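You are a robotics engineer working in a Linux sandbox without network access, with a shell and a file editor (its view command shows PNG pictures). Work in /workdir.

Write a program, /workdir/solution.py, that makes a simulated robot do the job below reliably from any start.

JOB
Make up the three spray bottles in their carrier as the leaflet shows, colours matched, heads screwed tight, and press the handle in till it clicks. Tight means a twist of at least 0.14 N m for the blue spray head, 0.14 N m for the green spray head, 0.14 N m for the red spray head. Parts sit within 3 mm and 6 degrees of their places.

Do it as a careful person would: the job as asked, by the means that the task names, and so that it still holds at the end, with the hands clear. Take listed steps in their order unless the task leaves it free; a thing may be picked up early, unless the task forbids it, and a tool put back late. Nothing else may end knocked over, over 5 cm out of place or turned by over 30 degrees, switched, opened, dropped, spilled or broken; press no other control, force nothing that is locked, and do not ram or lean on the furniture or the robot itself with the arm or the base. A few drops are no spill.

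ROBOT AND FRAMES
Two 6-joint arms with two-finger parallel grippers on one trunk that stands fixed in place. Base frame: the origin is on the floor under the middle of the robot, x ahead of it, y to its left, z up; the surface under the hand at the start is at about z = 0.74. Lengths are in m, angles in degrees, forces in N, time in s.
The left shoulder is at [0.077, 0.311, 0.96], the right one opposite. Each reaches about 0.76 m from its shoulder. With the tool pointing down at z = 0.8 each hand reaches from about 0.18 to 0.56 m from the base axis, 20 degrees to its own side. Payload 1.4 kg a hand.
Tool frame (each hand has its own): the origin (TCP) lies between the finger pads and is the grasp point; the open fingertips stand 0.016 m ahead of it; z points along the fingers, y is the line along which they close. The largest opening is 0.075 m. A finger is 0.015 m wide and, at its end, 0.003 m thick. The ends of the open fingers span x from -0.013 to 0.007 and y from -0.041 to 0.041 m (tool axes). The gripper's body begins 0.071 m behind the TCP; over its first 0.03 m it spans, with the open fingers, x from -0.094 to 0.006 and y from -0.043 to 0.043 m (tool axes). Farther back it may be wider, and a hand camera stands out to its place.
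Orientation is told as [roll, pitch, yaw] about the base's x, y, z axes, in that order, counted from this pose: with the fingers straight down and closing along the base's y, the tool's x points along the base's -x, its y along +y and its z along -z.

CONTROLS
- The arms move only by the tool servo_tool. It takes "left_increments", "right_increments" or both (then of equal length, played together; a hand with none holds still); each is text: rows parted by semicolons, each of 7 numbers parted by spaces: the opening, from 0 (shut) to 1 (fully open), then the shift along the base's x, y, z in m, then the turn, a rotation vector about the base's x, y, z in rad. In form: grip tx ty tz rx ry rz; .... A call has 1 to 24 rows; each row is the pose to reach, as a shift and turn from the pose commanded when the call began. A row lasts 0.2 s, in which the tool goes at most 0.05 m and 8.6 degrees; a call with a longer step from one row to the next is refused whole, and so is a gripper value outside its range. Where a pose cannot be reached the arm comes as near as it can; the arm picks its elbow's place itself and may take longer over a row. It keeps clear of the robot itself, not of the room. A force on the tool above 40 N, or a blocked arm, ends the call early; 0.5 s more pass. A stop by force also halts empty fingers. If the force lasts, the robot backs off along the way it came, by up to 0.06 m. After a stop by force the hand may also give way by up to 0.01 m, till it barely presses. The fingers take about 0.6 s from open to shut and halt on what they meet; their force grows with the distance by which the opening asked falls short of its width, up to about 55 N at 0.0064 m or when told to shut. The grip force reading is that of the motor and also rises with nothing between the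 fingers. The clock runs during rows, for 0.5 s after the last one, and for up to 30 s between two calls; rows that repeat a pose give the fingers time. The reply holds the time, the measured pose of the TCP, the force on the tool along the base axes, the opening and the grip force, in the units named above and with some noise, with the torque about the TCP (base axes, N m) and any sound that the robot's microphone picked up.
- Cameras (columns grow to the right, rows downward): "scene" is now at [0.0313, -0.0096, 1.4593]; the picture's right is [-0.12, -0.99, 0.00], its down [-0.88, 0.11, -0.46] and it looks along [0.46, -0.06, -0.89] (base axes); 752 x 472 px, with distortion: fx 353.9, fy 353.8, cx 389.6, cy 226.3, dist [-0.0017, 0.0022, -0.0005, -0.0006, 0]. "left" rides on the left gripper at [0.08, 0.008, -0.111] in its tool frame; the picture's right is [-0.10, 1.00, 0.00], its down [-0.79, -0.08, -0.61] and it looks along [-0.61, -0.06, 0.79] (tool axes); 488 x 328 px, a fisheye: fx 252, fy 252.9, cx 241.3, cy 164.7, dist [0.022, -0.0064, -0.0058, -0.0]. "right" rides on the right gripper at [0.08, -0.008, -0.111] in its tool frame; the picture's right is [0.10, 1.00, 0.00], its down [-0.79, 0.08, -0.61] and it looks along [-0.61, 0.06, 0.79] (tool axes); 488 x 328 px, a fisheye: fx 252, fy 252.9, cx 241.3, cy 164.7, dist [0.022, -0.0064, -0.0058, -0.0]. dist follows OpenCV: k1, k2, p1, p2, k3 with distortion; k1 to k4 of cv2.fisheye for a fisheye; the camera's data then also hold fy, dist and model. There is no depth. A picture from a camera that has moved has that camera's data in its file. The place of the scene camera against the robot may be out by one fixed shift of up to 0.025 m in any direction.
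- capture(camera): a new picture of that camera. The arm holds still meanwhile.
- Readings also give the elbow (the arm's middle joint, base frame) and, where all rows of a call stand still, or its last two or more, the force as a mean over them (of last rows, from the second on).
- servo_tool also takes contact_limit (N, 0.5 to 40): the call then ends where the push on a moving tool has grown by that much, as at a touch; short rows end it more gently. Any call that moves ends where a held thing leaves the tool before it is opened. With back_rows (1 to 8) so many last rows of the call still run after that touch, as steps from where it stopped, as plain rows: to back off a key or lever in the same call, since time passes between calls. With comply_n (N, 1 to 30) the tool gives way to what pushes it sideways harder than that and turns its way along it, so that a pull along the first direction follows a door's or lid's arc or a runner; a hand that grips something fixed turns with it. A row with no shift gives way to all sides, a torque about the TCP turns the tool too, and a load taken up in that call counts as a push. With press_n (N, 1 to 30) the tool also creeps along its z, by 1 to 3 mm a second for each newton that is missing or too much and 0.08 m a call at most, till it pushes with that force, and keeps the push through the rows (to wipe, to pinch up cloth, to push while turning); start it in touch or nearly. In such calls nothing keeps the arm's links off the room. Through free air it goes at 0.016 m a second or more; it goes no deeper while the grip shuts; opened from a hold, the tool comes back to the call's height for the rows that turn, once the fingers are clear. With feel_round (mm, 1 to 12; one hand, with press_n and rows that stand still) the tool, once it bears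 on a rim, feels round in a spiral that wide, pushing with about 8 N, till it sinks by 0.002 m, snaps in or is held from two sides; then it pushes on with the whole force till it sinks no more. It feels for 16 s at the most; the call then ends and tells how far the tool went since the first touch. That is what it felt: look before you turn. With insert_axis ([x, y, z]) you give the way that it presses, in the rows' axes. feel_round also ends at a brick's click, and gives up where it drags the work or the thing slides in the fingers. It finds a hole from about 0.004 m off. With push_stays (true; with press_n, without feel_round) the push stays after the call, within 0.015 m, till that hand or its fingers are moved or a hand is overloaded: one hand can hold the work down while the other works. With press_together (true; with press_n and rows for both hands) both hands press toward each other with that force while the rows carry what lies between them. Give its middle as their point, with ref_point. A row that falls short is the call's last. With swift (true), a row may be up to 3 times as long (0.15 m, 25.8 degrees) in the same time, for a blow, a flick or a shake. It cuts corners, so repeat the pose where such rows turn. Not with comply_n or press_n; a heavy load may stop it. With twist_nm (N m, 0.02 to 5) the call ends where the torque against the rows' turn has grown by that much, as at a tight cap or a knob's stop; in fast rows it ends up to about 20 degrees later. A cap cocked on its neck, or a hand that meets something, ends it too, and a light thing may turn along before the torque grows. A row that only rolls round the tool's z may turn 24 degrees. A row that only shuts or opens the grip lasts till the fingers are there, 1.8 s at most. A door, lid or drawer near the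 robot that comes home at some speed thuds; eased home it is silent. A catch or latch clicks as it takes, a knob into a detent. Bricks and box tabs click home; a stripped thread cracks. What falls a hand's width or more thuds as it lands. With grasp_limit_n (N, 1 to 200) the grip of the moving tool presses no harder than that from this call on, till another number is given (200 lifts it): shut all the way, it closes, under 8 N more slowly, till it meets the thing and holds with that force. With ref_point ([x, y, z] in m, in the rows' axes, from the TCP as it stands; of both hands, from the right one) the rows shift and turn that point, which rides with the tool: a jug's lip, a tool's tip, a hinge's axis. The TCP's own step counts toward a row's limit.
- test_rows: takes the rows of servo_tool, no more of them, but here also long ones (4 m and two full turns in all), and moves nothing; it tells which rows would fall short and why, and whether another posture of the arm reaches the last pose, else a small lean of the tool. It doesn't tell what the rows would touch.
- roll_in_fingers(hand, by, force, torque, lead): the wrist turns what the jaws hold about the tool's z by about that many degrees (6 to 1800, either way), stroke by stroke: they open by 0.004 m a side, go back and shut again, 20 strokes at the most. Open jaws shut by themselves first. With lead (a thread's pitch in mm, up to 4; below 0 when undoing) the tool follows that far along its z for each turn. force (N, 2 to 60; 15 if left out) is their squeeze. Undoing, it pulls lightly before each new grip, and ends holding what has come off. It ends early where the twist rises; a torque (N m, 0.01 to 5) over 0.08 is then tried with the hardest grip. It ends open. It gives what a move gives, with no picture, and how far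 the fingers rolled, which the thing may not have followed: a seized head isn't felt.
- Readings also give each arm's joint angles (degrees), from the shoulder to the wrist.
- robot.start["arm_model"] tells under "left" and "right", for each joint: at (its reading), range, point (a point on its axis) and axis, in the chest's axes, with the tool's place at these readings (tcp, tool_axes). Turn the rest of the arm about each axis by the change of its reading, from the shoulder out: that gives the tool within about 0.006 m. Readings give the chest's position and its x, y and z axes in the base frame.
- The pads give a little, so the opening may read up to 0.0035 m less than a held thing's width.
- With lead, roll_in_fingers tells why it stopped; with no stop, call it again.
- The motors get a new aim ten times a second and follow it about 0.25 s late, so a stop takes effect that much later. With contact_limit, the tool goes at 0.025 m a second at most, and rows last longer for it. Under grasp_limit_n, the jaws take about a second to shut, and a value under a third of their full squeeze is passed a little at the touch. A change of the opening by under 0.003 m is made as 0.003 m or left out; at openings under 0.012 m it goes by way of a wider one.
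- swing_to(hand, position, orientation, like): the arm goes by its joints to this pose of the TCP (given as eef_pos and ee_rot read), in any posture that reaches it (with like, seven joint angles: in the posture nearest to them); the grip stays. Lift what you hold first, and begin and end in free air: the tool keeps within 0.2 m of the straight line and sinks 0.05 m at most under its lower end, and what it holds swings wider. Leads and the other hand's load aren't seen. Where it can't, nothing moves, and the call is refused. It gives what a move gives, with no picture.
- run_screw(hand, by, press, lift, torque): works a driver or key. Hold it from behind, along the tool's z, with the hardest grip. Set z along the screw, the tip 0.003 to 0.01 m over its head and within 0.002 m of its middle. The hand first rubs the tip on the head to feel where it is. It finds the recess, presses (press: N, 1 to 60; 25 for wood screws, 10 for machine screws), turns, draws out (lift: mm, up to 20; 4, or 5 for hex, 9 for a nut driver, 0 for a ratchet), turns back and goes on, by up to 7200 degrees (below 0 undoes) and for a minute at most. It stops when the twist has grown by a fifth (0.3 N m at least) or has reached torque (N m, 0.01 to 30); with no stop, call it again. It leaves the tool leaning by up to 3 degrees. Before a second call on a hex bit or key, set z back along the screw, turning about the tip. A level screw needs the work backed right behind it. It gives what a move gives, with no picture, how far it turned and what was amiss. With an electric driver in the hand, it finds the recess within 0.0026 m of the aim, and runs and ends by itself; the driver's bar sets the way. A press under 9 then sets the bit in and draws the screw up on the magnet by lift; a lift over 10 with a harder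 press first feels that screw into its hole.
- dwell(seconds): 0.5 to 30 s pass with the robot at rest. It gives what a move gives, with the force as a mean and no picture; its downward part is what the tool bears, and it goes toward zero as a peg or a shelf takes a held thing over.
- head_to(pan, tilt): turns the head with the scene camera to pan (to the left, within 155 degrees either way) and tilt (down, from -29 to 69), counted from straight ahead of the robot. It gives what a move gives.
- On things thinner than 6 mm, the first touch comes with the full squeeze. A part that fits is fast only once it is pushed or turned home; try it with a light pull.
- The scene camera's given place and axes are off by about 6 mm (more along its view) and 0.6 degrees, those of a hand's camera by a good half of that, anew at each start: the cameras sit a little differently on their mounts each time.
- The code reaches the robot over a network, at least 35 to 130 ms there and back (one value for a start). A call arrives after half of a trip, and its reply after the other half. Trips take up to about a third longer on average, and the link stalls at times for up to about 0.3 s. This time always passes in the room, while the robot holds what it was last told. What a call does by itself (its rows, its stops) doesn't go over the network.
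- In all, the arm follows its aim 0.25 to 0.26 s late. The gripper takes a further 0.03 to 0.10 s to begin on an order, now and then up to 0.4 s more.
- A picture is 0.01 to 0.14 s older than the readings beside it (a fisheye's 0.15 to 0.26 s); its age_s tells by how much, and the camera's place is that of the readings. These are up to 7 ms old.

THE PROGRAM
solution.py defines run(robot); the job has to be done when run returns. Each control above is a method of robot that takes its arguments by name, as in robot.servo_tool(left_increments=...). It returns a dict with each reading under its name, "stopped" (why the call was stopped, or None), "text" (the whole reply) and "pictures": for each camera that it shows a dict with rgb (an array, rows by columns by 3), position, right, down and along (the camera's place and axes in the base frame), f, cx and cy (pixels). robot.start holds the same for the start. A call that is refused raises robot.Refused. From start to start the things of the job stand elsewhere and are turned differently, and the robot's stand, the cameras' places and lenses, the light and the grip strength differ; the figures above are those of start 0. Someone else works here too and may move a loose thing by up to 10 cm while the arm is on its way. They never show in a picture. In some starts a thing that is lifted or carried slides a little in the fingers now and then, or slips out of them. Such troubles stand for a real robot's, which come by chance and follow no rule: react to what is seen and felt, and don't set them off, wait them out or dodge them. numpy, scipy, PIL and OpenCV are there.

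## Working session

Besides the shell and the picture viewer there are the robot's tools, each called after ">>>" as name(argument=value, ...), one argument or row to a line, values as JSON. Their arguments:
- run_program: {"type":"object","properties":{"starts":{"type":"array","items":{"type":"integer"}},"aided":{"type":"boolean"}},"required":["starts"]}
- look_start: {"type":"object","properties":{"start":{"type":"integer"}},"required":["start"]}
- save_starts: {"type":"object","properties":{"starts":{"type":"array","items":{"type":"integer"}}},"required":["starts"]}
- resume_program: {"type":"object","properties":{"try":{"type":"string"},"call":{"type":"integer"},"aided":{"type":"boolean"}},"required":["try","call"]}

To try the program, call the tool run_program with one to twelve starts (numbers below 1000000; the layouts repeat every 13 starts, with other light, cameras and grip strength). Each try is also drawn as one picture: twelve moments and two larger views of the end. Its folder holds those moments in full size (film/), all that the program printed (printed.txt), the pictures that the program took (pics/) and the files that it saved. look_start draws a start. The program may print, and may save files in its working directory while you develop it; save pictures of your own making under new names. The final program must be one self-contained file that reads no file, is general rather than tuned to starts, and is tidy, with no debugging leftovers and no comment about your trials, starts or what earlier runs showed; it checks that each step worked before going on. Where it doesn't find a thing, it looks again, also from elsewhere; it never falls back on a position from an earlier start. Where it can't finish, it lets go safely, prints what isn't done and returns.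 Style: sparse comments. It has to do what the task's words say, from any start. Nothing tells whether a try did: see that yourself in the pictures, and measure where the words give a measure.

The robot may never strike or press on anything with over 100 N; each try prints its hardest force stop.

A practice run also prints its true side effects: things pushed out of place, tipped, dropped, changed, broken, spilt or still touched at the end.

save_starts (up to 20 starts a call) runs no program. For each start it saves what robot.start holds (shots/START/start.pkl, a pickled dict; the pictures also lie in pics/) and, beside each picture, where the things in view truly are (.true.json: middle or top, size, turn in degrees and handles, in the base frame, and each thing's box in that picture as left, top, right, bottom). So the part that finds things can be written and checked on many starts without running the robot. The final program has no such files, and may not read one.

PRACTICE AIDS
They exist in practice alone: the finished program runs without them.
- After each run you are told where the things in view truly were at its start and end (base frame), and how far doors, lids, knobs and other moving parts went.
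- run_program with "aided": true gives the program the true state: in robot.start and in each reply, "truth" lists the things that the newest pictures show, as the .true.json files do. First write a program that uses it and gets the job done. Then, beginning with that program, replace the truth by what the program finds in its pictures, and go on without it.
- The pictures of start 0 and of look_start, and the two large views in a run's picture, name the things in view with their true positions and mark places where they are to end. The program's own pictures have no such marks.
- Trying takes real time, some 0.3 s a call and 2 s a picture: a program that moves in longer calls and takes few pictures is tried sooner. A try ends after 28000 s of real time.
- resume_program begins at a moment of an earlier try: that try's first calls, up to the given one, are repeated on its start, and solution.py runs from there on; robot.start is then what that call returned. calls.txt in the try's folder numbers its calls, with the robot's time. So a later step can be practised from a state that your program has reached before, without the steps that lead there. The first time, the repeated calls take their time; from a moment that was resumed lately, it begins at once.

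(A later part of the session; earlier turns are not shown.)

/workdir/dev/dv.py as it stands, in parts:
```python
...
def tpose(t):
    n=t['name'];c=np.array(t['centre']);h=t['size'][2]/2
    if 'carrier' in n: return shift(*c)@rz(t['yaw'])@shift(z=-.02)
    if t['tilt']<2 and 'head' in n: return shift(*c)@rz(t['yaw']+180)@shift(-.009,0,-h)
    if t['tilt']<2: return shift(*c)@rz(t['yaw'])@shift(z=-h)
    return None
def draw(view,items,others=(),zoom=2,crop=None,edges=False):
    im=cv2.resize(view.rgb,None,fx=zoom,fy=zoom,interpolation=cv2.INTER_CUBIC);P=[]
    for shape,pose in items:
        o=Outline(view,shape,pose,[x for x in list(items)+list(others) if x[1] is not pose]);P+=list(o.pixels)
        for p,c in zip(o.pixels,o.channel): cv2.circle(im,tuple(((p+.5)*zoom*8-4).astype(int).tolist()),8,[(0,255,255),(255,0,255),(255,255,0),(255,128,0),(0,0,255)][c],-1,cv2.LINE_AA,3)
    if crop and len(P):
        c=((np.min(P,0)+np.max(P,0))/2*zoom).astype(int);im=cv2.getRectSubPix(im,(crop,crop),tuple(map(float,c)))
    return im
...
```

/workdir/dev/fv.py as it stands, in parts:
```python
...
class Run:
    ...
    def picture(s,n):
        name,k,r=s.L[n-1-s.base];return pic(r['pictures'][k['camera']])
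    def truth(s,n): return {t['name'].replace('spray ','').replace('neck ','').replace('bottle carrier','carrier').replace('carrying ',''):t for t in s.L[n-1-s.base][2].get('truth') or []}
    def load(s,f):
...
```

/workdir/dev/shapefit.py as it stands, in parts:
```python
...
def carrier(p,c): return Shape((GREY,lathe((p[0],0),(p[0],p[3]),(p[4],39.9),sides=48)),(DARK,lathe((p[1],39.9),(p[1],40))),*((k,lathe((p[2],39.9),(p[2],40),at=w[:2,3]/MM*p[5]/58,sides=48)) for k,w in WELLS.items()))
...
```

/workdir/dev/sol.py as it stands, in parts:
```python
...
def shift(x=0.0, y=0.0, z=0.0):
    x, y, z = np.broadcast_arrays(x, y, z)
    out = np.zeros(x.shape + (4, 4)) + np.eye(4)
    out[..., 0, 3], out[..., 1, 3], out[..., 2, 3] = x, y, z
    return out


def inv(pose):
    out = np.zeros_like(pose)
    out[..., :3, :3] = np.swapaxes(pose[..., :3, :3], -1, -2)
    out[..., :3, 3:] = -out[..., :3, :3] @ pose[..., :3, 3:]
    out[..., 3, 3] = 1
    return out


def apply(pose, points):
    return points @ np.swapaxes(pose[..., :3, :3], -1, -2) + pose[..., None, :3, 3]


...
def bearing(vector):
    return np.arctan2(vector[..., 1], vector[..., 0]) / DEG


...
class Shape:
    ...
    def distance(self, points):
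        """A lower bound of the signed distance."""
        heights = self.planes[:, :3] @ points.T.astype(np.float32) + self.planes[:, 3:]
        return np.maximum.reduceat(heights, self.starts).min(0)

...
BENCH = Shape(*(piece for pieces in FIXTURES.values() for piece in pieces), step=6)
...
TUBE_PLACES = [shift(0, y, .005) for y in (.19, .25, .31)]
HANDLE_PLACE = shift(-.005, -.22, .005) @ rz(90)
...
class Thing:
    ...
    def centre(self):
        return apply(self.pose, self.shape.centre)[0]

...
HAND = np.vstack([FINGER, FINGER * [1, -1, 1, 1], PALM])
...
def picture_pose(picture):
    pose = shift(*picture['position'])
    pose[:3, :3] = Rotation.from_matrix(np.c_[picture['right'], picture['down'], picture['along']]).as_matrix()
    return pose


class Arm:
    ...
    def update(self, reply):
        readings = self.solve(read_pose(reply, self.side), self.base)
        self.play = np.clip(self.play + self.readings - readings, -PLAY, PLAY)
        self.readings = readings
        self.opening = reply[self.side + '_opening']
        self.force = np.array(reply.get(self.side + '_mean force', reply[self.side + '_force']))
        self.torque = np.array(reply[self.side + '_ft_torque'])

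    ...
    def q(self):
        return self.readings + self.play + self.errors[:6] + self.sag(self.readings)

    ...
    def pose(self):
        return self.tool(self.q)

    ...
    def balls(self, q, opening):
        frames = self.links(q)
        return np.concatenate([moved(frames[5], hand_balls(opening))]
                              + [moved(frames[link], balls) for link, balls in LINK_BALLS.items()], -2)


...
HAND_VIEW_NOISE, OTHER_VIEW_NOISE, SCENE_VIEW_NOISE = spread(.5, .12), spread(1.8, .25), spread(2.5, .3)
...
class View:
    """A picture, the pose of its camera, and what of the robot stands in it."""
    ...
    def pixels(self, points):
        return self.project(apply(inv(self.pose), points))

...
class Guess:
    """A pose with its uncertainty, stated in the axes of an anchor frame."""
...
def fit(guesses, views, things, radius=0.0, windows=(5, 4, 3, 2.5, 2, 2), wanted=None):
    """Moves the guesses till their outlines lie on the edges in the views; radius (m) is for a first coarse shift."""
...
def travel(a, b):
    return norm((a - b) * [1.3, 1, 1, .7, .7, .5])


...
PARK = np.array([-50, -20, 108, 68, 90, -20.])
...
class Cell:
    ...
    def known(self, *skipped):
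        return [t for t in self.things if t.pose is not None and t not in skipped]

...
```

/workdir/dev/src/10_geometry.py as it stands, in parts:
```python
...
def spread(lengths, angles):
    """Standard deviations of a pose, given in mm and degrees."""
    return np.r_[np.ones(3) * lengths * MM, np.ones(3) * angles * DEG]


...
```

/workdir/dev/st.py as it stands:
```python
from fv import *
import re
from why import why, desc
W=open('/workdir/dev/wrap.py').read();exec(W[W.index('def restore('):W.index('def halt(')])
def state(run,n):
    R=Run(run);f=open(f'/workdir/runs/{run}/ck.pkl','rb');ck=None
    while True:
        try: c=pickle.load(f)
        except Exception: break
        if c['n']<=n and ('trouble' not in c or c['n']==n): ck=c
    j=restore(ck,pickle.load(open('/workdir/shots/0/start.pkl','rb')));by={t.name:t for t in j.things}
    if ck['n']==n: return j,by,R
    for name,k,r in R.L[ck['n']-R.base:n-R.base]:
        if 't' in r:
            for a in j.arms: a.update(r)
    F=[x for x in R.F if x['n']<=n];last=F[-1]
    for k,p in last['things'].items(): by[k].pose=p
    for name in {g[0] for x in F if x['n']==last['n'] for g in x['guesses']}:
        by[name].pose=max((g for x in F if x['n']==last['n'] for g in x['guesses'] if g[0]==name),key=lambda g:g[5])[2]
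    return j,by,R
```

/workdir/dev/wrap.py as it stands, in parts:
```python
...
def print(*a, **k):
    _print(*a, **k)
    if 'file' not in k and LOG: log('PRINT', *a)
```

View /workdir/start0/pics/000_scene.png

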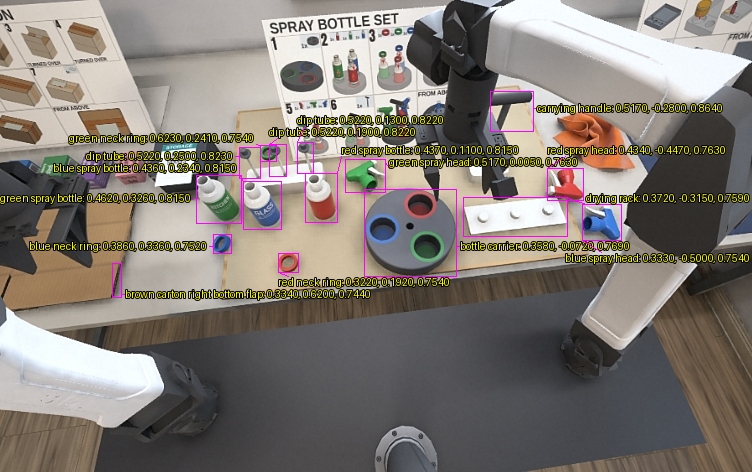

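```bash
cd /workdir; ls runs | tail -14 | tr '\n' ' '; grep -n "PRINT\|track_carrier" runs/035_start25/log.txt | cut -c1-170 | head -20; cat dev/q3.py | head -20; cat dev/fv.py | head -40
```

```text
033_start4 034_start9 035_start10 035_start11 035_start16 035_start17 035_start19 035_start20 035_start22 035_start25 035_start4 035_start5 035_start7 035_start9 267: 353  644.6   PRINT Trying again: the right hand did not get hold of the dip tube 1.
449: 523  978.3  PRINT Trying again: no hand can turn the blue head.
454: 527  984.6  PRINT Trying again: no hand can turn the blue head.
459: 530  985.8  PRINT Trying again: no hand can turn the blue head.
464: 533  987.0  PRINT Trying again: no hand can turn the blue head.
469: 536  988.2  PRINT Trying again: no hand can turn the blue head.
474: 539  989.6  PRINT Left for later: no hand can turn the blue head.
641: 730 1414.8  PRINT Trying again: the green head is not seen in its place.
745: 838 1627.5  PRINT Trying again: the red head has moved.
750: 844 1637.1  PRINT Trying again: the red head has moved.
755: 850 1646.7  PRINT Trying again: the red head has moved.
760: 856 1656.3  PRINT Trying again: the red head has moved.
765: 862 1665.9  PRINT Trying again: the red head has moved.
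770: 868 1675.5  PRINT Left for later: the red head has moved.
777: 872 1680.5  PRINT Trying again: no hand can turn the blue head.
782: 875 1681.6  PRINT Trying again: no hand can turn the blue head.
787: 878 1682.8  PRINT Trying again: no hand can turn the blue head.
792: 881 1684.0  PRINT Trying again: no hand can turn the blue head.
797: 884 1685.3  PRINT Trying again: no hand can turn the blue head.
802: 887 1686.5  PRINT Left for later: no hand can turn the blue head.
from dv import *
import glob
for run in sys.argv[1:]:
    st,L=calls(run);last={}
    for n,(name,k,r) in enumerate(L):
        for t in r.get('truth') or []:
            if 'tube' in t['name'] or 'yaw' not in t: continue
            c=np.array(t['centre']);p=last.get(t['name'])
            if p is not None and norm(c-p[0])>.008:
                print(run,t['name'],'calls',p[1],n+1,p[0],c,'yaw',p[2],t['yaw'])
                for m in range(p[1]-1,n+1):
                    rr=L[m][2]
                    if 't' in rr and n-p[1]<8: print('   ',m+1,L[m][0],rr['t'],np.array(rr['left_eef_pos'])-p[0],np.array(rr['right_eef_pos'])-p[0],rr['left_opening'],rr['right_opening'])
            last[t['name']]=(c,n+1,t['yaw'])
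from dv import *
import sol
class Run:
    def __init__(s,run):
        s.st,s.L=calls(run);f=open(f'/workdir/runs/{run}/fits.pkl','rb');s.F=[]
        while True:
            try: s.F.append(pickle.load(f))
            except Exception: break
        try: s.base=pickle.load(open(f'/workdir/runs/{run}/ck.pkl','rb'))['n'] if s.st.get('t',1)!=0 else 0
        except Exception: s.base=0
    def picture(s,n):
        name,k,r=s.L[n-1-s.base];return pic(r['pictures'][k['camera']])
    def truth(s,n): return {t['name'].replace('spray ','').replace('neck ','').replace('bottle carrier','carrier').replace('carrying ',''):t for t in s.L[n-1-s.base][2].get('truth') or []}
    def load(s,f):
        class R: start=pickle.load(open('/workdir/shots/0/start.pkl','rb'))
        global J
        if 'J' not in globals(): J=Job(R)
        by={t.name:t for t in J.things};by['bench']=Thing('bench','fixture',BENCH)
        for t in J.things: t.pose=f['things'].get(t.name)
        for c,t in J.bottles.items(): t.shape=BS[c,t.name in f['tubed']]
        views=[View(s.picture(n),p,no,b) for n,p,no,b in f['views']]
        G=[]
        for n,start,pose,sigma,anchor,score in f['guesses']:
            g=Guess(by[n],start,sigma,anchor);g.pose=pose;g.score=score;G.append(g)
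        return G,views,J.known()
    def refit(s,f):
        G,V,T=s.load(f)
        for g in G: g.pose=g.start
        return fit(G,V,T,*f['args'][0],**f['args'][1]),V,T
def overlay(G,V,T,zoom=3,crop=480):
    others=[(t.shape,t.pose) for t in T if all(t is not g.thing for g in G)];out=[]
    for v in V:
        im=draw(v,[(g.thing.shape,g.pose) for g in G],others,zoom);c=v.pixels(apply(G[0].pose,G[0].thing.shape.centre))[0]*zoom
        c=np.clip(c,crop/2,np.array(im.shape[1::-1])-crop/2)
        out.append(cv2.getRectSubPix(im,(crop,crop),tuple(map(float,c))))
    return out
BS={(c,k):bottle_shape(c,k) for c in COLOURS for k in (False,True)}
if __name__=='__main__':
    R=Run(sys.argv[1]);ims=[];lab=[];zoom=float(os.environ.get('Z',2)) if (os:=__import__('os')) else 2
    for a in sys.argv[2:]:
```

```bash
cd /workdir; sed -n '415,449p;615,650p;725,746p' runs/035_start25/log.txt | cut -c1-200; cat runs/035_start25/printed.txt | tail -5 | cut -c1-300; cd dev; OMP_NUM_THREADS=1 python q3.py 035_start25 2>&1 | grep -v "^    " | grep carrier | cut -c1-200
```

```text
 492  925.1     slide L miss [-0.5 -0.6  0.1  0.   0.  -0. ] F [-0.4 -0.4 -0.8] 
 493  927.1    close_in (L,blue head) w24 t80 open 24.5
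 493  927.1    let_go R 0.0471
 495  930.5     withdraw R [  2.5  -1.  -50.2   0.3   0.2  -0. ] F [ 1.6  0.2 -0.4]
 497  934.2    fit measure_hold blue head 0.69/144 [-0.8  0.1  1.2  1.1 -0.5  1.3]
 497  934.2   ===== advance blue head blue bottle
 497  934.2   insert L blue bottle
 500  943.2    look R [-22. -18.   7.]
 502  946.5    look R [-20.  -9.  19.]
 503  946.5    fit measure_hold blue head 0.60/320 [ 1.3 -2.   2.1 -2.4 -1.5 -0.3] | blue bottle 0.49/138 [-0.9 -1.4 -1.  -1.3  0.6  0. ]
 503  946.5    fit measure_hold blue head 0.59/321 [-2.6  3.9  4.4 12.4  8.2  0. ] | blue bottle 0.49/139 [-0.8 -1.2 -0.9 -1.2  0.6  0. ]
 503  946.5    fit measure_hold blue head 0.59/319 [  4.9  -7.4  -2.7 -17.5 -11.2  -0.6] | blue bottle 0.49/159 [-0.2 -1.8 -0.2 -1.1  0.4  0. ]
 503  946.5    fit measure_hold blue head 0.21/380 [-0.5 -3.6 -3.1  2.9  7.2 -3.1] | blue bottle 0.46/177 [-0.7 -0.2  1.3 -1.1  0.6  0. ]
 503  946.5    fit measure_hold blue head 0.14/250 [  2.3  -5.3   1.2 -15.2 -11.1   3.5] | blue bottle 0.46/132 [-0.3 -2.6 -0.9 -1.3  0.5  0. ]
 504  948.9    slide L miss [-1.   0.5 -2.9 -0.1  0.4 -0.1] F [ 0.2 -0.   0.3]  part [-1.3  0.5 -2.9]
 505  950.0    slide L miss [ 0.2  0.5  0.2  0.1  0.3 -0.3] F [-3.   1.5 -0.1]  part [-0.1  0.6  0.2]
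 506  951.2    slide L miss [ 0.3  0.5 -3.4  0.4  0.2  0.3] F [ 2.5 -1.2 -0.6]  part [ 0.2  0.8 -3.4]
 507  952.4    slide L miss [-0.3 -0.1 -1.1  0.1  0.1 -0.1] F [-0.3  0.1 -0.8]  part [-0.4 -0.1 -1.1]
 508  953.5    slide L miss [-0.4 -0.4 -0.1 -0.1 -0.1 -0.1] F [-0.7  0.4 -0.9]  part [-0.3 -0.4 -0.1]
 509  955.3    slide L miss [-0.7  0.3  0.6  0.2  0.4  0.2] F [-0.1 -0.3  0.5] CL part [-1.1  0.5  0.6]
 510  956.6    slide L miss [-0.3 -0.   2.  -0.2 -0.3 -0.3] F [ 0.1 -0.3  1.4] CL part [-0.  -0.2  2. ]
 510  956.6   let_go L
 512  960.6    withdraw L [-71.9  -0.3 -56.8  -0.2   0.1  -0. ] F [ 1.7 -1.3 -0.2]
 514  960.6    fit check_seated blue head 0.64/180 [ 0.2  0.4 -0.9 -0.2 -0.2  0.4] | blue bottle 0.31/37 [-1.3 -0.4  0.3  0.  -0.3  0. ]
 514  960.6    fit check_seated blue head 0.64/180 [ 0.4  0.5 -1.8 -0.1  0.1  0.4] | blue bottle 0.31/37 [-1.3 -0.4  0.3  0.  -0.3  0. ]
 514  960.6   check_seated True [-0.5 -2.  -1.1  0.2  0.2 -0. ]
 514  960.6  ===== screw_on blue head
 517  966.2   fit confirm blue head 0.63/164 [-0.5 -0.  -0.6  0.1 -0.3 -0.3]
 518  969.6   slide L miss [ 0.   0.3  1.6 -0.3 -0.3  0.3] F [-2.4  1.6  0.2] CL
 519  971.1  close_in (L,blue head) w24 t80 open 24.5
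 521  974.3  stroke (L,-10,6) False {}
 521  974.3  let_go L
 523  978.3   withdraw L [-71.1   0.6 -57.4  -0.2   0.3  -0.4] F [ 1.4 -0.8 -0.6]
 523  978.3  ===== screw_on blue head
 523  978.3  PRINT Trying again: no hand can turn the blue head.
 698 1332.5   slide L miss [ 0.8  1.3 -1.5 -0.1 -0.   0.4] F [ 1.5 -0.9 -0. ] 
 699 1335.6   slide L miss [-0.1 -1.   1.7 -0.3 -0.4  0. ] F [-1.4  1.2  0. ] CL
 700 1336.7   slide L miss [ 0.5 -0.5  0.2 -0.1 -0.  -0.3] F [-1.3  1.   0.2] 
 701 1338.3  close_in (L,green head) w24 t60 open 24.5
 702 1341.7  stroke (L,-40,0) False {'twist_nm': 0.14}
 702 1341.7  let_go L
 704 1345.6   withdraw L [-72.1   0.1 -73.5  -0.2  -0.1  -0.3] F [-2.6  0.8 -0.8]
 704 1345.6  ===== point_outward green head
 708 1356.4   fit confirm green head 0.77/112 [ 0.1 -0.8  0.6  0.2 -0.1 -0.9]
 709 1359.5   slide R miss [-0.1  0.1  0.1  0.1 -0.2  0.2] F [-0.1 -0.3  0.1] CL
 710 1361.1  close_in (R,green head) w33 t30 open 32.9
 712 1371.8  stroke (R,-130,0) False {'twist_nm': 0.14}
 712 1371.8  let_go R
 714 1375.7   withdraw R [-25.    2.8 -89.3  -0.6 -15.1   0.4] F [-1.9 -1.8 -1.1]
 714 1375.7  ===== point_outward green head
 717 1385.2   fit confirm green head 0.65/119 [-1.3  0.3  0.8 -0.3 -0.1  0.9]
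 718 1386.4   slide L miss [-0.6 -0.4 -1.4  0.3 -0.  -0.1] F [ 1.  -0.6 -0.4] 
 719 1389.5   slide L miss [ 1.1 -0.5  3.7 -0.5  0.  -0.2] F [-2.2  1.9 -0.7] CL
 720 1390.6   slide L miss [ 0.2  0.4 -0.6  0.2  0.2  0.1] F [ 1.3 -1.  -0. ] 
 721 1392.2  close_in (L,green head) w24 t50 open 24.5
 722 1395.3  stroke (L,-23.8,0) False {'twist_nm': 0.14}
 722 1395.3  let_go L
 724 1399.2   withdraw L [-66.1  -0.3 -78.9  -0.   -0.5  -0.3] F [-1.9  1.7 -1.2]
 727 1408.1   look R [-16.  -4.  15.]
 730 1414.8   look R [  0. -12.  18.]
 730 1414.8   fit inspect carrier 0.71/459 [ 0.6 -0.9  1.  -0.1 -0.2  0.1] | green bottle 0.33/91 [-0.8 -1.4  0.4  0.4 -0.5 -0. ] | green head 0.83/264 [-0.4  0.3  1.6 -1.  -0.8 -1.4]
 730 1414.8  PRINT Trying again: the green head is not seen in its place.
 730 1414.8  ===== recover
 730 1414.8  recover
 732 1416.0   refresh
 734 1420.7  fit_in red head red bottle
 734 1420.7   ===== advance red head red bottle
 734 1420.7   refresh
 735 1420.7   locate red head
 737 1424.7    look R [-15.  -5.  15.]
 739 1429.3    look R [-1. 12. 18.]
 816 1588.4   slide R miss [ 2.  -0.4  1.6 -0.   0.  -0. ] F [-2.5 -0.8 -0.4] 
 817 1589.5   slide R miss [-0.4  0.9 -1.6  0.4  0.  -0.2] F [2.4 0.7 0.2] 
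 818 1590.7   slide R miss [-0.  -0.4  0.8 -0.1 -0.1  0.1] F [-0.5  0.1 -0.5] 
 819 1592.2  close_in (R,red head) w33 t30 open 32.7
 821 1595.3  stroke (R,-10,6) False {}
 821 1595.3  let_go R
 823 1599.3   withdraw R [-54.7   0.3 -91.1  -0.1 -14.5  -0.1] F [-2.3 -1.2 -0.9]
 823 1599.3  ===== screw_on red head
 825 1604.4   fit confirm red head 0.85/124 [-0.6 -0.9  0.4 -0.4  0.   0.3]
 826 1607.4   slide R miss [ 8.6 -3.1 11.6  0.3 -3.7 -0.1] F [-3.2 -2.4  4.6] CL
 827 1609.2   slide R miss [ 8.8 -2.2  7.1  0.2 -3.5  0.2] F [-5.1 -1.6  5.9] 
 828 1610.9   slide R miss [ 9.9 -1.1  3.2 -0.6 -3.6 -0.3] F [-4.5 -1.6  5.4] 
 829 1612.7   slide R miss [12.5 -1.1  4.  -0.6 -5.   0.4] F [-5.2 -0.2  5.1] 
 830 1614.5   slide R miss [12.6 -1.7  1.6 -0.7 -4.3 -0.4] F [-4.1 -0.8  5.2] 
 831 1616.2   slide R miss [13.5 -1.8  3.  -0.6 -5.3  0.1] F [-2.7 -0.7  4.2] 
 832 1617.8  close_in (R,red head) w33 t-45 open 33.1
 834 1621.1  stroke (R,-10,6) False {}
 834 1621.1  let_go R
 836 1625.1   withdraw R [-22.3  -1.3 -60.7   1.  -16.1   1.1] F [ 0.5  0.1 -0.6]
 836 1625.1  ===== screw_on red head
 838 1627.5  PRINT Trying again: the red head has moved.
 838 1627.5  ===== recover
Trying again: the red head has moved.
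Trying again: the red head has moved.
Stopped: the red head has moved.
Not done: the handle is not in its place; the red head is not fast; the blue head is not fast.
926 calls, t 1746, real 2215, cpu 68
035_start25 bottle carrier calls 39 40 [ 0.512 -0.11   0.769] [ 0.571 -0.149  0.769] yaw -90.0 -87.0
```

```bash
cd /workdir/dev; cat > q5.py <<'E'
from st import *
run=sys.argv[1]
for n in map(int,sys.argv[2:]):
    j,by,R=state(run,n)
    for a in j.arms:
        if travel(a.q,PARK)<10: continue
        B=a.balls(a.q,a.opening);out=[]
        for t in j.known():
            d=t.shape.distance(apply(inv(t.pose),B[:,:3]))-B[:,3];i=d.argmin()
            if d[i]<.03: out.append(f'{t.name} {d[i]*1e3:.0f} ball{i}{(apply(inv(a.pose),B[i,:3])[0]*1e3).round()}')
        print(n,a.side,a.q.round(),a.pose[:3,3].round(3),out)
    print({k:(v['centre'],v.get('yaw'),v.get('tilt')) for k,v in R.truth(n).items() if k in('handle','red head','carrier')}, by['handle'].centre.round(3), len(HAND))
E
OMP_NUM_THREADS=1 python q5.py 035_start25 825 826 831 838 2>&1 | cut -c1-500
```

```text
825 right [-11.  51.  62.  71.  46.  84.] [ 0.541 -0.244  0.925] ['red bottle 24 ball47[ -5. -23.  14.]', 'red head 3 ball6[ 6. 24. 10.]', 'dip tube 2 24 ball47[ -5. -23.  14.]', 'handle 22 ball46[ -6.  38. -64.]']
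{'carrier': ([0.571, -0.149, 0.769], -88.0, 0), 'red head': ([0.539, -0.19, 0.909], -67.0, 0), 'handle': ([0.617, -0.33, 0.864], -90.0, 0)} [ 0.622 -0.338  0.866] 122
826 right [-7. 51. 68. 58. 44. 89.] [ 0.554 -0.215  0.904] ['red bottle -1 ball47[ -5. -23.  15.]', 'red head -5 ball47[ -5. -23.  15.]', 'red ring 18 ball47[ -5. -23.  15.]', 'dip tube 2 -0 ball47[ -5. -23.  15.]', 'handle 10 ball124[ -45.   42. -166.]']
{'carrier': ([0.571, -0.149, 0.769], -88.0, 0), 'red head': ([0.549, -0.183, 0.909], -82.0, 4), 'handle': ([0.619, -0.322, 0.864], -87.0, 5)} [ 0.622 -0.338  0.866] 122
831 right [-7. 52. 69. 55. 45. 89.] [ 0.559 -0.214  0.896] ['red bottle -7 ball47[ -5. -23.  14.]', 'red head -10 ball51[ -3. -24.  10.]', 'red ring 9 ball47[ -5. -23.  14.]', 'dip tube 2 -3 ball47[ -5. -23.  14.]', 'handle 5 ball124[ -44.   42. -166.]']
{'carrier': ([0.574, -0.152, 0.769], -85.0, 0), 'red head': ([0.557, -0.191, 0.91], -80.0, 4), 'handle': ([0.62, -0.321, 0.864], -83.0, 5)} [ 0.622 -0.338  0.866] 122
838 right [-11.  52.  61.  72.  45.  83.] [ 0.541 -0.246  0.928] ['red bottle 26 ball47[ -5. -23.  15.]', 'red head 4 ball6[ 6. 24. 10.]', 'dip tube 2 26 ball47[ -5. -23.  15.]', 'handle 22 ball46[ -6.  38. -64.]']
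{'carrier': ([0.578, -0.154, 0.769], -82.0, 0), 'red head': ([0.557, -0.193, 0.909], -95.0, 2), 'handle': ([0.617, -0.33, 0.864], -85.0, 0)} [ 0.622 -0.338  0.866] 122
```

```bash
cd /workdir/dev; cat dv.py | head -50; cat > q6.py <<'E'
from st import *
ims=[]
for s in (19,4,7,10,16,25):
    R=Run(f'035_start{s}');j,by,_=state(f'035_start{s}',next(pickle.load(open(f'/workdir/runs/035_start{s}/ck.pkl','rb'))['n'] for _ in [0]))
    n=max(i+1 for i,(name,k,r) in enumerate(R.L[:90]) if name=='capture' and k['camera']=='scene')
    p=R.picture(n);v=View(p,j.scene_error@picture_pose(p),SCENE_VIEW_NOISE,np.zeros((0,4)))
    im=draw(v,[(by['feeder'].shape,by['feeder'].pose)],[],4);c=v.pixels(by['feeder'].centre[None])[0]*4
    ims.append(cv2.getRectSubPix(im,(440,400),tuple(map(float,c))))
    print(s,[(k,t.get('centre'),t.get('size'),t.get('yaw')) for k,t in R.truth(n).items() if 'feed' in k],j.bench[:2,3].round(3),bearing(j.bench[:3,0]).round(1))
cv2.imwrite('/workdir/v/a.png',np.vstack([np.hstack(ims[:3]),np.hstack(ims[3:])])[...,::-1])
E
OMP_NUM_THREADS=1 python q6.py 2>&1 | cut -c1-300
```

```text
import sys,time,pickle,json;sys.path.insert(0,'/workdir/dev')
from sol import *
from util import montage,shots
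np.set_printoptions(precision=3,suppress=True,linewidth=170)
def tpose(t):
    n=t['name'];c=np.array(t['centre']);h=t['size'][2]/2
    if 'carrier' in n: return shift(*c)@rz(t['yaw'])@shift(z=-.02)
    if t['tilt']<2 and 'head' in n: return shift(*c)@rz(t['yaw']+180)@shift(-.009,0,-h)
    if t['tilt']<2: return shift(*c)@rz(t['yaw'])@shift(z=-h)
    return None
def draw(view,items,others=(),zoom=2,crop=None,edges=False):
    im=cv2.resize(view.rgb,None,fx=zoom,fy=zoom,interpolation=cv2.INTER_CUBIC);P=[]
    for shape,pose in items:
        o=Outline(view,shape,pose,[x for x in list(items)+list(others) if x[1] is not pose]);P+=list(o.pixels)
        for p,c in zip(o.pixels,o.channel): cv2.circle(im,tuple(((p+.5)*zoom*8-4).astype(int).tolist()),8,[(0,255,255),(255,0,255),(255,255,0),(255,128,0),(0,0,255)][c],-1,cv2.LINE_AA,3)
    if crop and len(P):
        c=((np.min(P,0)+np.max(P,0))/2*zoom).astype(int);im=cv2.getRectSubPix(im,(crop,crop),tuple(map(float,c)))
    return im
def calls(run):
    f=open(f'/workdir/runs/{run}/calls.pkl','rb');st=pickle.load(f);L=[]
    while True:
        try: L.append(pickle.load(f))
        except Exception: return st,L
def pic(p): return {**p,'rgb':cv2.imdecode(p['rgb'],1)}
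def odd(r): return {k:v for k,v in r.items() if v and not k.startswith(('left_','right_','chest','head pan')) and k not in('t','truth','pictures') and 'allow' not in k}
def rows(k): return [(h,np.array([[float(x) for x in r.split()] for r in k[h+'_increments'].split(';')])) for h in('left','right') if h+'_increments' in k][0]
19 [('label feeder', [0.593, 0.375, 0.777], [0.12, 0.118, 0.075], -90.0)] [ 0.567 -0.137] -2.0
4 [] [0.626 0.045] 44.2
7 [] [ 0.519 -0.217] 0.3
10 [] [ 0.505 -0.163] -2.2
16 [] [ 0.512 -0.009] -0.5
25 [] [ 0.617 -0.111] -0.1
```

View /workdir/v/a.png

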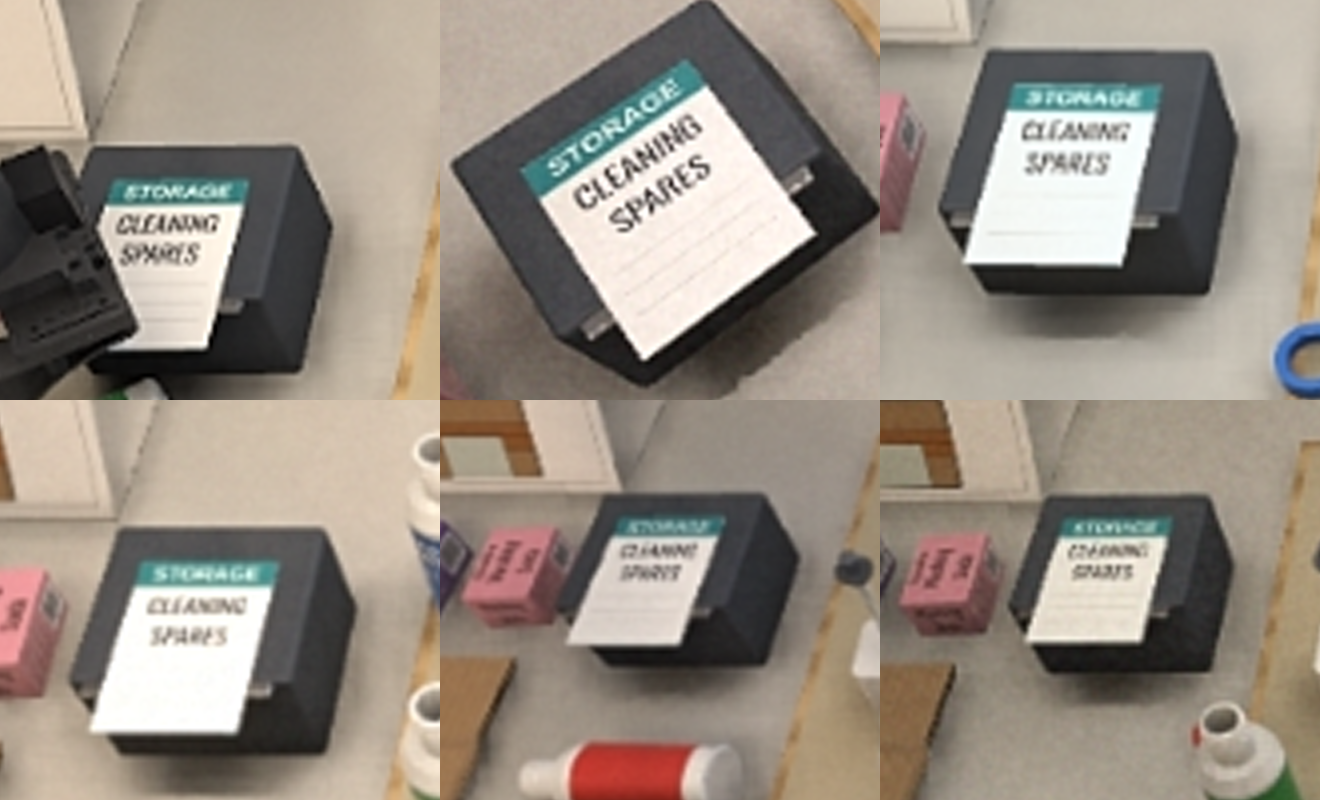

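```bash
cd /workdir; grep -l "left the tool" runs/*/log.txt | tr '\n' ' '; for f in $(grep -l "left the tool" runs/*/log.txt); do echo == $f; grep -B6 -m1 "left the tool" $f | cut -c1-130 | grep -v "fit \|look"; done; ls runs/035_start17 runs/035_start5; grep -il "dropped" runs/*/*.txt | head
```

```text
runs/032_start7/log.txt runs/035_start17/log.txt runs/035_start5/log.txt == runs/032_start7/log.txt
 384  726.5     slide R miss [ 1.  -0.9  0.3 -0.1 -0.1  0.2] F [-0.9  0.6  0.1] CL
 385  727.6     slide R miss [-0.1  0.1 -0.8  0.   0.   0. ] F [ 0.5 -0.2 -0.6] 
 386  729.4    close_in (R,red head) w33 t135 open 33.3
 387  731.7    slide R miss [-0.9  0.2  0.8  0.2  0.5 -0.1] F [ 0.2  0.1 -0.9]  part [-0.9  0.3  0.9]
 388  731.7   hand_over R 18
 389  734.5    !! servo_tool {'stopped': 'stopped in row 5 (right hand): the held thing left the tool; the commanded pose is now t
== runs/035_start17/log.txt
 254  477.4   pick R green ring 403 ()
 259  490.9     slide R miss [-0.5 -0.  -2.  -0.1  0.4  0.2] F [ 1.3  1.2 -0.5] 
 260  493.9     slide R miss [ 0.9 -0.3  2.6  0.2 -0.1 -0.3] F [-0.5 -0.5  0.8] CL
 261  495.0     slide R miss [-0.1  0.1 -0.7  0.1 -0.   0.1] F [ 0.4 -0.1  0.5] 
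 262  497.2    close_in (R,green ring) w39 t30 open 38.9
 263  499.4     !! servo_tool {'stopped': 'stopped in row 9 (right hand): the held thing left the tool; the commanded pose is now 
== runs/035_start5/log.txt
 341  654.3     slide L miss [ 0.9  0.4  0.5  0.  -0.  -0.1] F [ 1.6 -0.1 -0.2] 
 342  656.6    close_in (L,dip tube 3) w12 t40 open 11.3
 343  659.4    slide L miss [-2.6  0.5 -3.2 -0.  -0.  -0. ] F [ 0.1 -0.2 -0.6]  part [-2.6  0.5 -3.2]
 344  659.4   ===== advance dip tube 3 green bottle
 344  659.4   insert L green bottle
 345  661.8    !! servo_tool {'stopped': 'stopped in row 9 (left hand): the held thing left the tool; the commanded pose is now th
runs/035_start17:
calls.pkl
calls.txt
ck.pkl
film
film.png
fits.pkl
log.txt
pics
printed.txt
solution.py

runs/035_start5:
calls.pkl
calls.txt
ck.pkl
film
film.png
fits.pkl
log.txt
pics
printed.txt
solution.py
```

```bash
cd /workdir/dev; cp -r src src_036; cat ed.py; sed -n 1,28p src/10_geometry.py; sed -n 72,112p src/10_geometry.py; cat > q7.py <<'E'
from st import *
for s in sys.argv[1:]:
    run=f'035_start{s}';n0=pickle.load(open(f'/workdir/runs/{run}/ck.pkl','rb'))['n'];j,by,R=state(run,n0)
    V=[];T={}
    for n,(name,k,r) in enumerate(R.L[:n0],1):
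        if name=='head_to': V=[]
        if 't' in r:
            for a in j.arms: a.update(r)
        for t in r.get('truth') or []: T[t['name']+(str(np.round(t['centre'],2)) if 'tube' in t['name'] else '')]=t
        if name=='capture' and k['camera']!='scene':
            a=j.arms[k['camera']=='right'];V.append(View(R.picture(n),a.pose@a.mount,HAND_VIEW_NOISE,np.vstack([e.balls(e.q,e.opening) for e in j.arms])))
    def errs(b):
        tt=np.array([t['centre'] for k,t in T.items() if k.startswith('dip tube')])
        e=[(b@HANDLE_PLACE)[:2,3]-T['carrying handle']['centre'][:2]]+[min(((b@p)[:2,3]-x[:2] for x in tt),key=norm) for p in TUBE_PLACES[::2]]
        return (np.array(e)*1e3).round().astype(int).ravel()
    t0=time.time();B=Thing('bench','fixture',BENCH,pose=j.bench)
    g=fit([Guess(B,j.bench,spread((8,8,1),(.1,.1,1.5)))],V[::3],[j.carrier,*j.coloured,j.handle],0,(12,9,6,4,3,2))[0]
    print(s,errs(j.bench),errs(g.pose),'%.2f %d %.1fs'%(g.score,g.support,time.time()-t0),(g.pose[2,3]-.749).round(4))
E
OMP_NUM_THREADS=1 python q7.py 4 5 7 9 10 11 16 17 19 20 22 25 2>&1 | cut -c1-300
```

```text
def sub(f,a,b):
    import glob
    f=glob.glob('/workdir/dev/src/%s*'%f)[0] if not f.endswith('.py') or f[0].isdigit() else '/workdir/dev/'+f
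    s=open(f).read(); assert s.count(a)==1,(f,a,s.count(a)); open(f,'w').write(s.replace(a,b))
"""Makes up three spray bottles in their carrier with two arms and three cameras.

Poses are 4x4 matrices in the base frame, lengths in metres, angles in degrees.
"""
import math
from functools import partial
from itertools import product

import cv2
import numpy as np
from scipy.sparse.csgraph import dijkstra
from scipy.spatial import ConvexHull
from scipy.spatial.distance import cdist
from scipy.spatial.transform import Rotation

MM = 1e-3
DEG = math.pi / 180


class Trouble(Exception):
    """A step did not work; the caller may look again and retry."""


class OutOfBounds(Trouble):
    """The controller would not take the arm along a route."""


# ---------------------------------------------------------------- geometry
def pose_of(twist):
    out = np.eye(4)
    out[:3, :3] = cv2.Rodrigues(np.array(twist[3:], float))[0]
    out[:3, 3] = twist[:3]
    return out


def twist_of(pose):
    return np.concatenate([pose[..., :3, 3], Rotation.from_matrix(pose[..., :3, :3]).as_rotvec()], -1)


def spread(lengths, angles):
    """Standard deviations of a pose, given in mm and degrees."""
    return np.r_[np.ones(3) * lengths * MM, np.ones(3) * angles * DEG]


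def norm(vectors):
    return np.sqrt((vectors * vectors).sum(-1))


def unit(vectors):
    return vectors / (norm(vectors)[..., None] + 1e-12)


def wrap(angle):
    return (angle + 180) % 360 - 180


def bearing(vector):
    return np.arctan2(vector[..., 1], vector[..., 0]) / DEG


def lean(pose):
    return math.acos(np.clip(pose[2, 2], -1, 1)) / DEG


def grid(*values):
    return np.array(list(product(*values)), float).T


DOWN = ry(180)
4 [-11  -6 -11  -5 -10  -5] [-7 -5 -7 -4 -6 -4] 0.55 2669 0.2s 0.002
5 [12 -1 12  0 13  0] [16 -2 17 -2 18 -2] 0.52 2422 0.2s 0.0002
7 [-7  7 -7  8 -8  7] [-5  6 -5  7 -6  6] 0.52 2372 0.2s 0.0008
9 [-3 13 -4 12 -5 11] [ 5 15  5 14  4 14] 0.50 2572 0.2s 0.0006
10 [3 4 4 4 4 4] [6 3 7 3 6 3] 0.45 2079 0.2s 0.0011
11 [5 3 6 3 6 3] [11  3 12  3 12  3] 0.54 2493 0.2s 0.0006
16 [-12   1  -8   1  -7   1] [-4  1 -1  1  0  1] 0.52 2592 0.2s 0.0004
17 [-14   2 -13   5 -12   5] [-9  1 -8  3 -8  3] 0.52 2369 0.2s 0.0007
19 [ 0 -5  3 -4  4 -4] [ 5 -7  7 -6  8 -7] 0.45 2379 0.2s 0.0003
20 [-3 12 -4 13 -4 13] [-1 10 -1 11 -1 11] 0.46 2228 0.2s 0.0009
22 [2 4 2 3 1 3] [10  2 10  1  9  1] 0.55 2630 0.2s 0.0004
25 [-5 -1 -4 -1 -4 -1] [ 2 -6  1 -6  1 -6] 0.44 2076 0.2s 0.0008
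```

```bash
cd /workdir/dev; python - <<'E'
s=open('q7.py').read()
s=s.replace("    def errs(b):\n","    C=j.carrier.pose@inv(tpose(T['bottle carrier']));C=shift(*(j.carrier.pose-tpose(T['bottle carrier']))[:3,3])\n    def errs(b):\n        b=inv(C)@b\n")
open('q7.py','w').write(s)
E
OMP_NUM_THREADS=1 python q7.py 4 5 7 9 10 11 16 17 19 20 22 25 2>&1 | cut -c1-300
```

```text
4 [-6  1 -5  2 -5  2] [-2  1 -1  2 -1  2] 0.55 2669 0.2s 0.002
5 [-4  0 -4  1 -3  1] [ 0 -1  1  0  2  0] 0.52 2422 0.2s 0.0002
7 [-2  1 -2  2 -3  1] [ 0  1  0  2 -1  1] 0.52 2372 0.2s 0.0008
9 [ -9   0 -10  -1 -11  -2] [-1  1 -1  1 -2  0] 0.50 2572 0.2s 0.0006
10 [-4  3 -3  3 -3  3] [-1  2  0  2 -1  2] 0.45 2079 0.2s 0.0011
11 [-6  0 -5  0 -5  0] [-1  1  0  1  1  1] 0.54 2493 0.2s 0.0006
16 [-10  -1  -6  -1  -5  -1] [-2 -1  1 -1  2 -1] 0.52 2592 0.2s 0.0004
17 [-8  2 -6  4 -5  5] [-2  1 -1  3 -1  3] 0.52 2369 0.2s 0.0007
19 [-4  0 -2  1 -1  1] [ 0 -2  2 -1  4 -1] 0.45 2379 0.2s 0.0003
20 [-3  2 -3  3 -4  3] [-1  1  0  2  0  2] 0.46 2228 0.2s 0.0009
22 [ -9   3  -9   2 -10   2] [-1  1 -1  0 -2  0] 0.55 2630 0.2s 0.0004
25 [-8  5 -7  4 -6  4] [ 0  0 -2  0 -2  0] 0.44 2076 0.2s 0.0008
```

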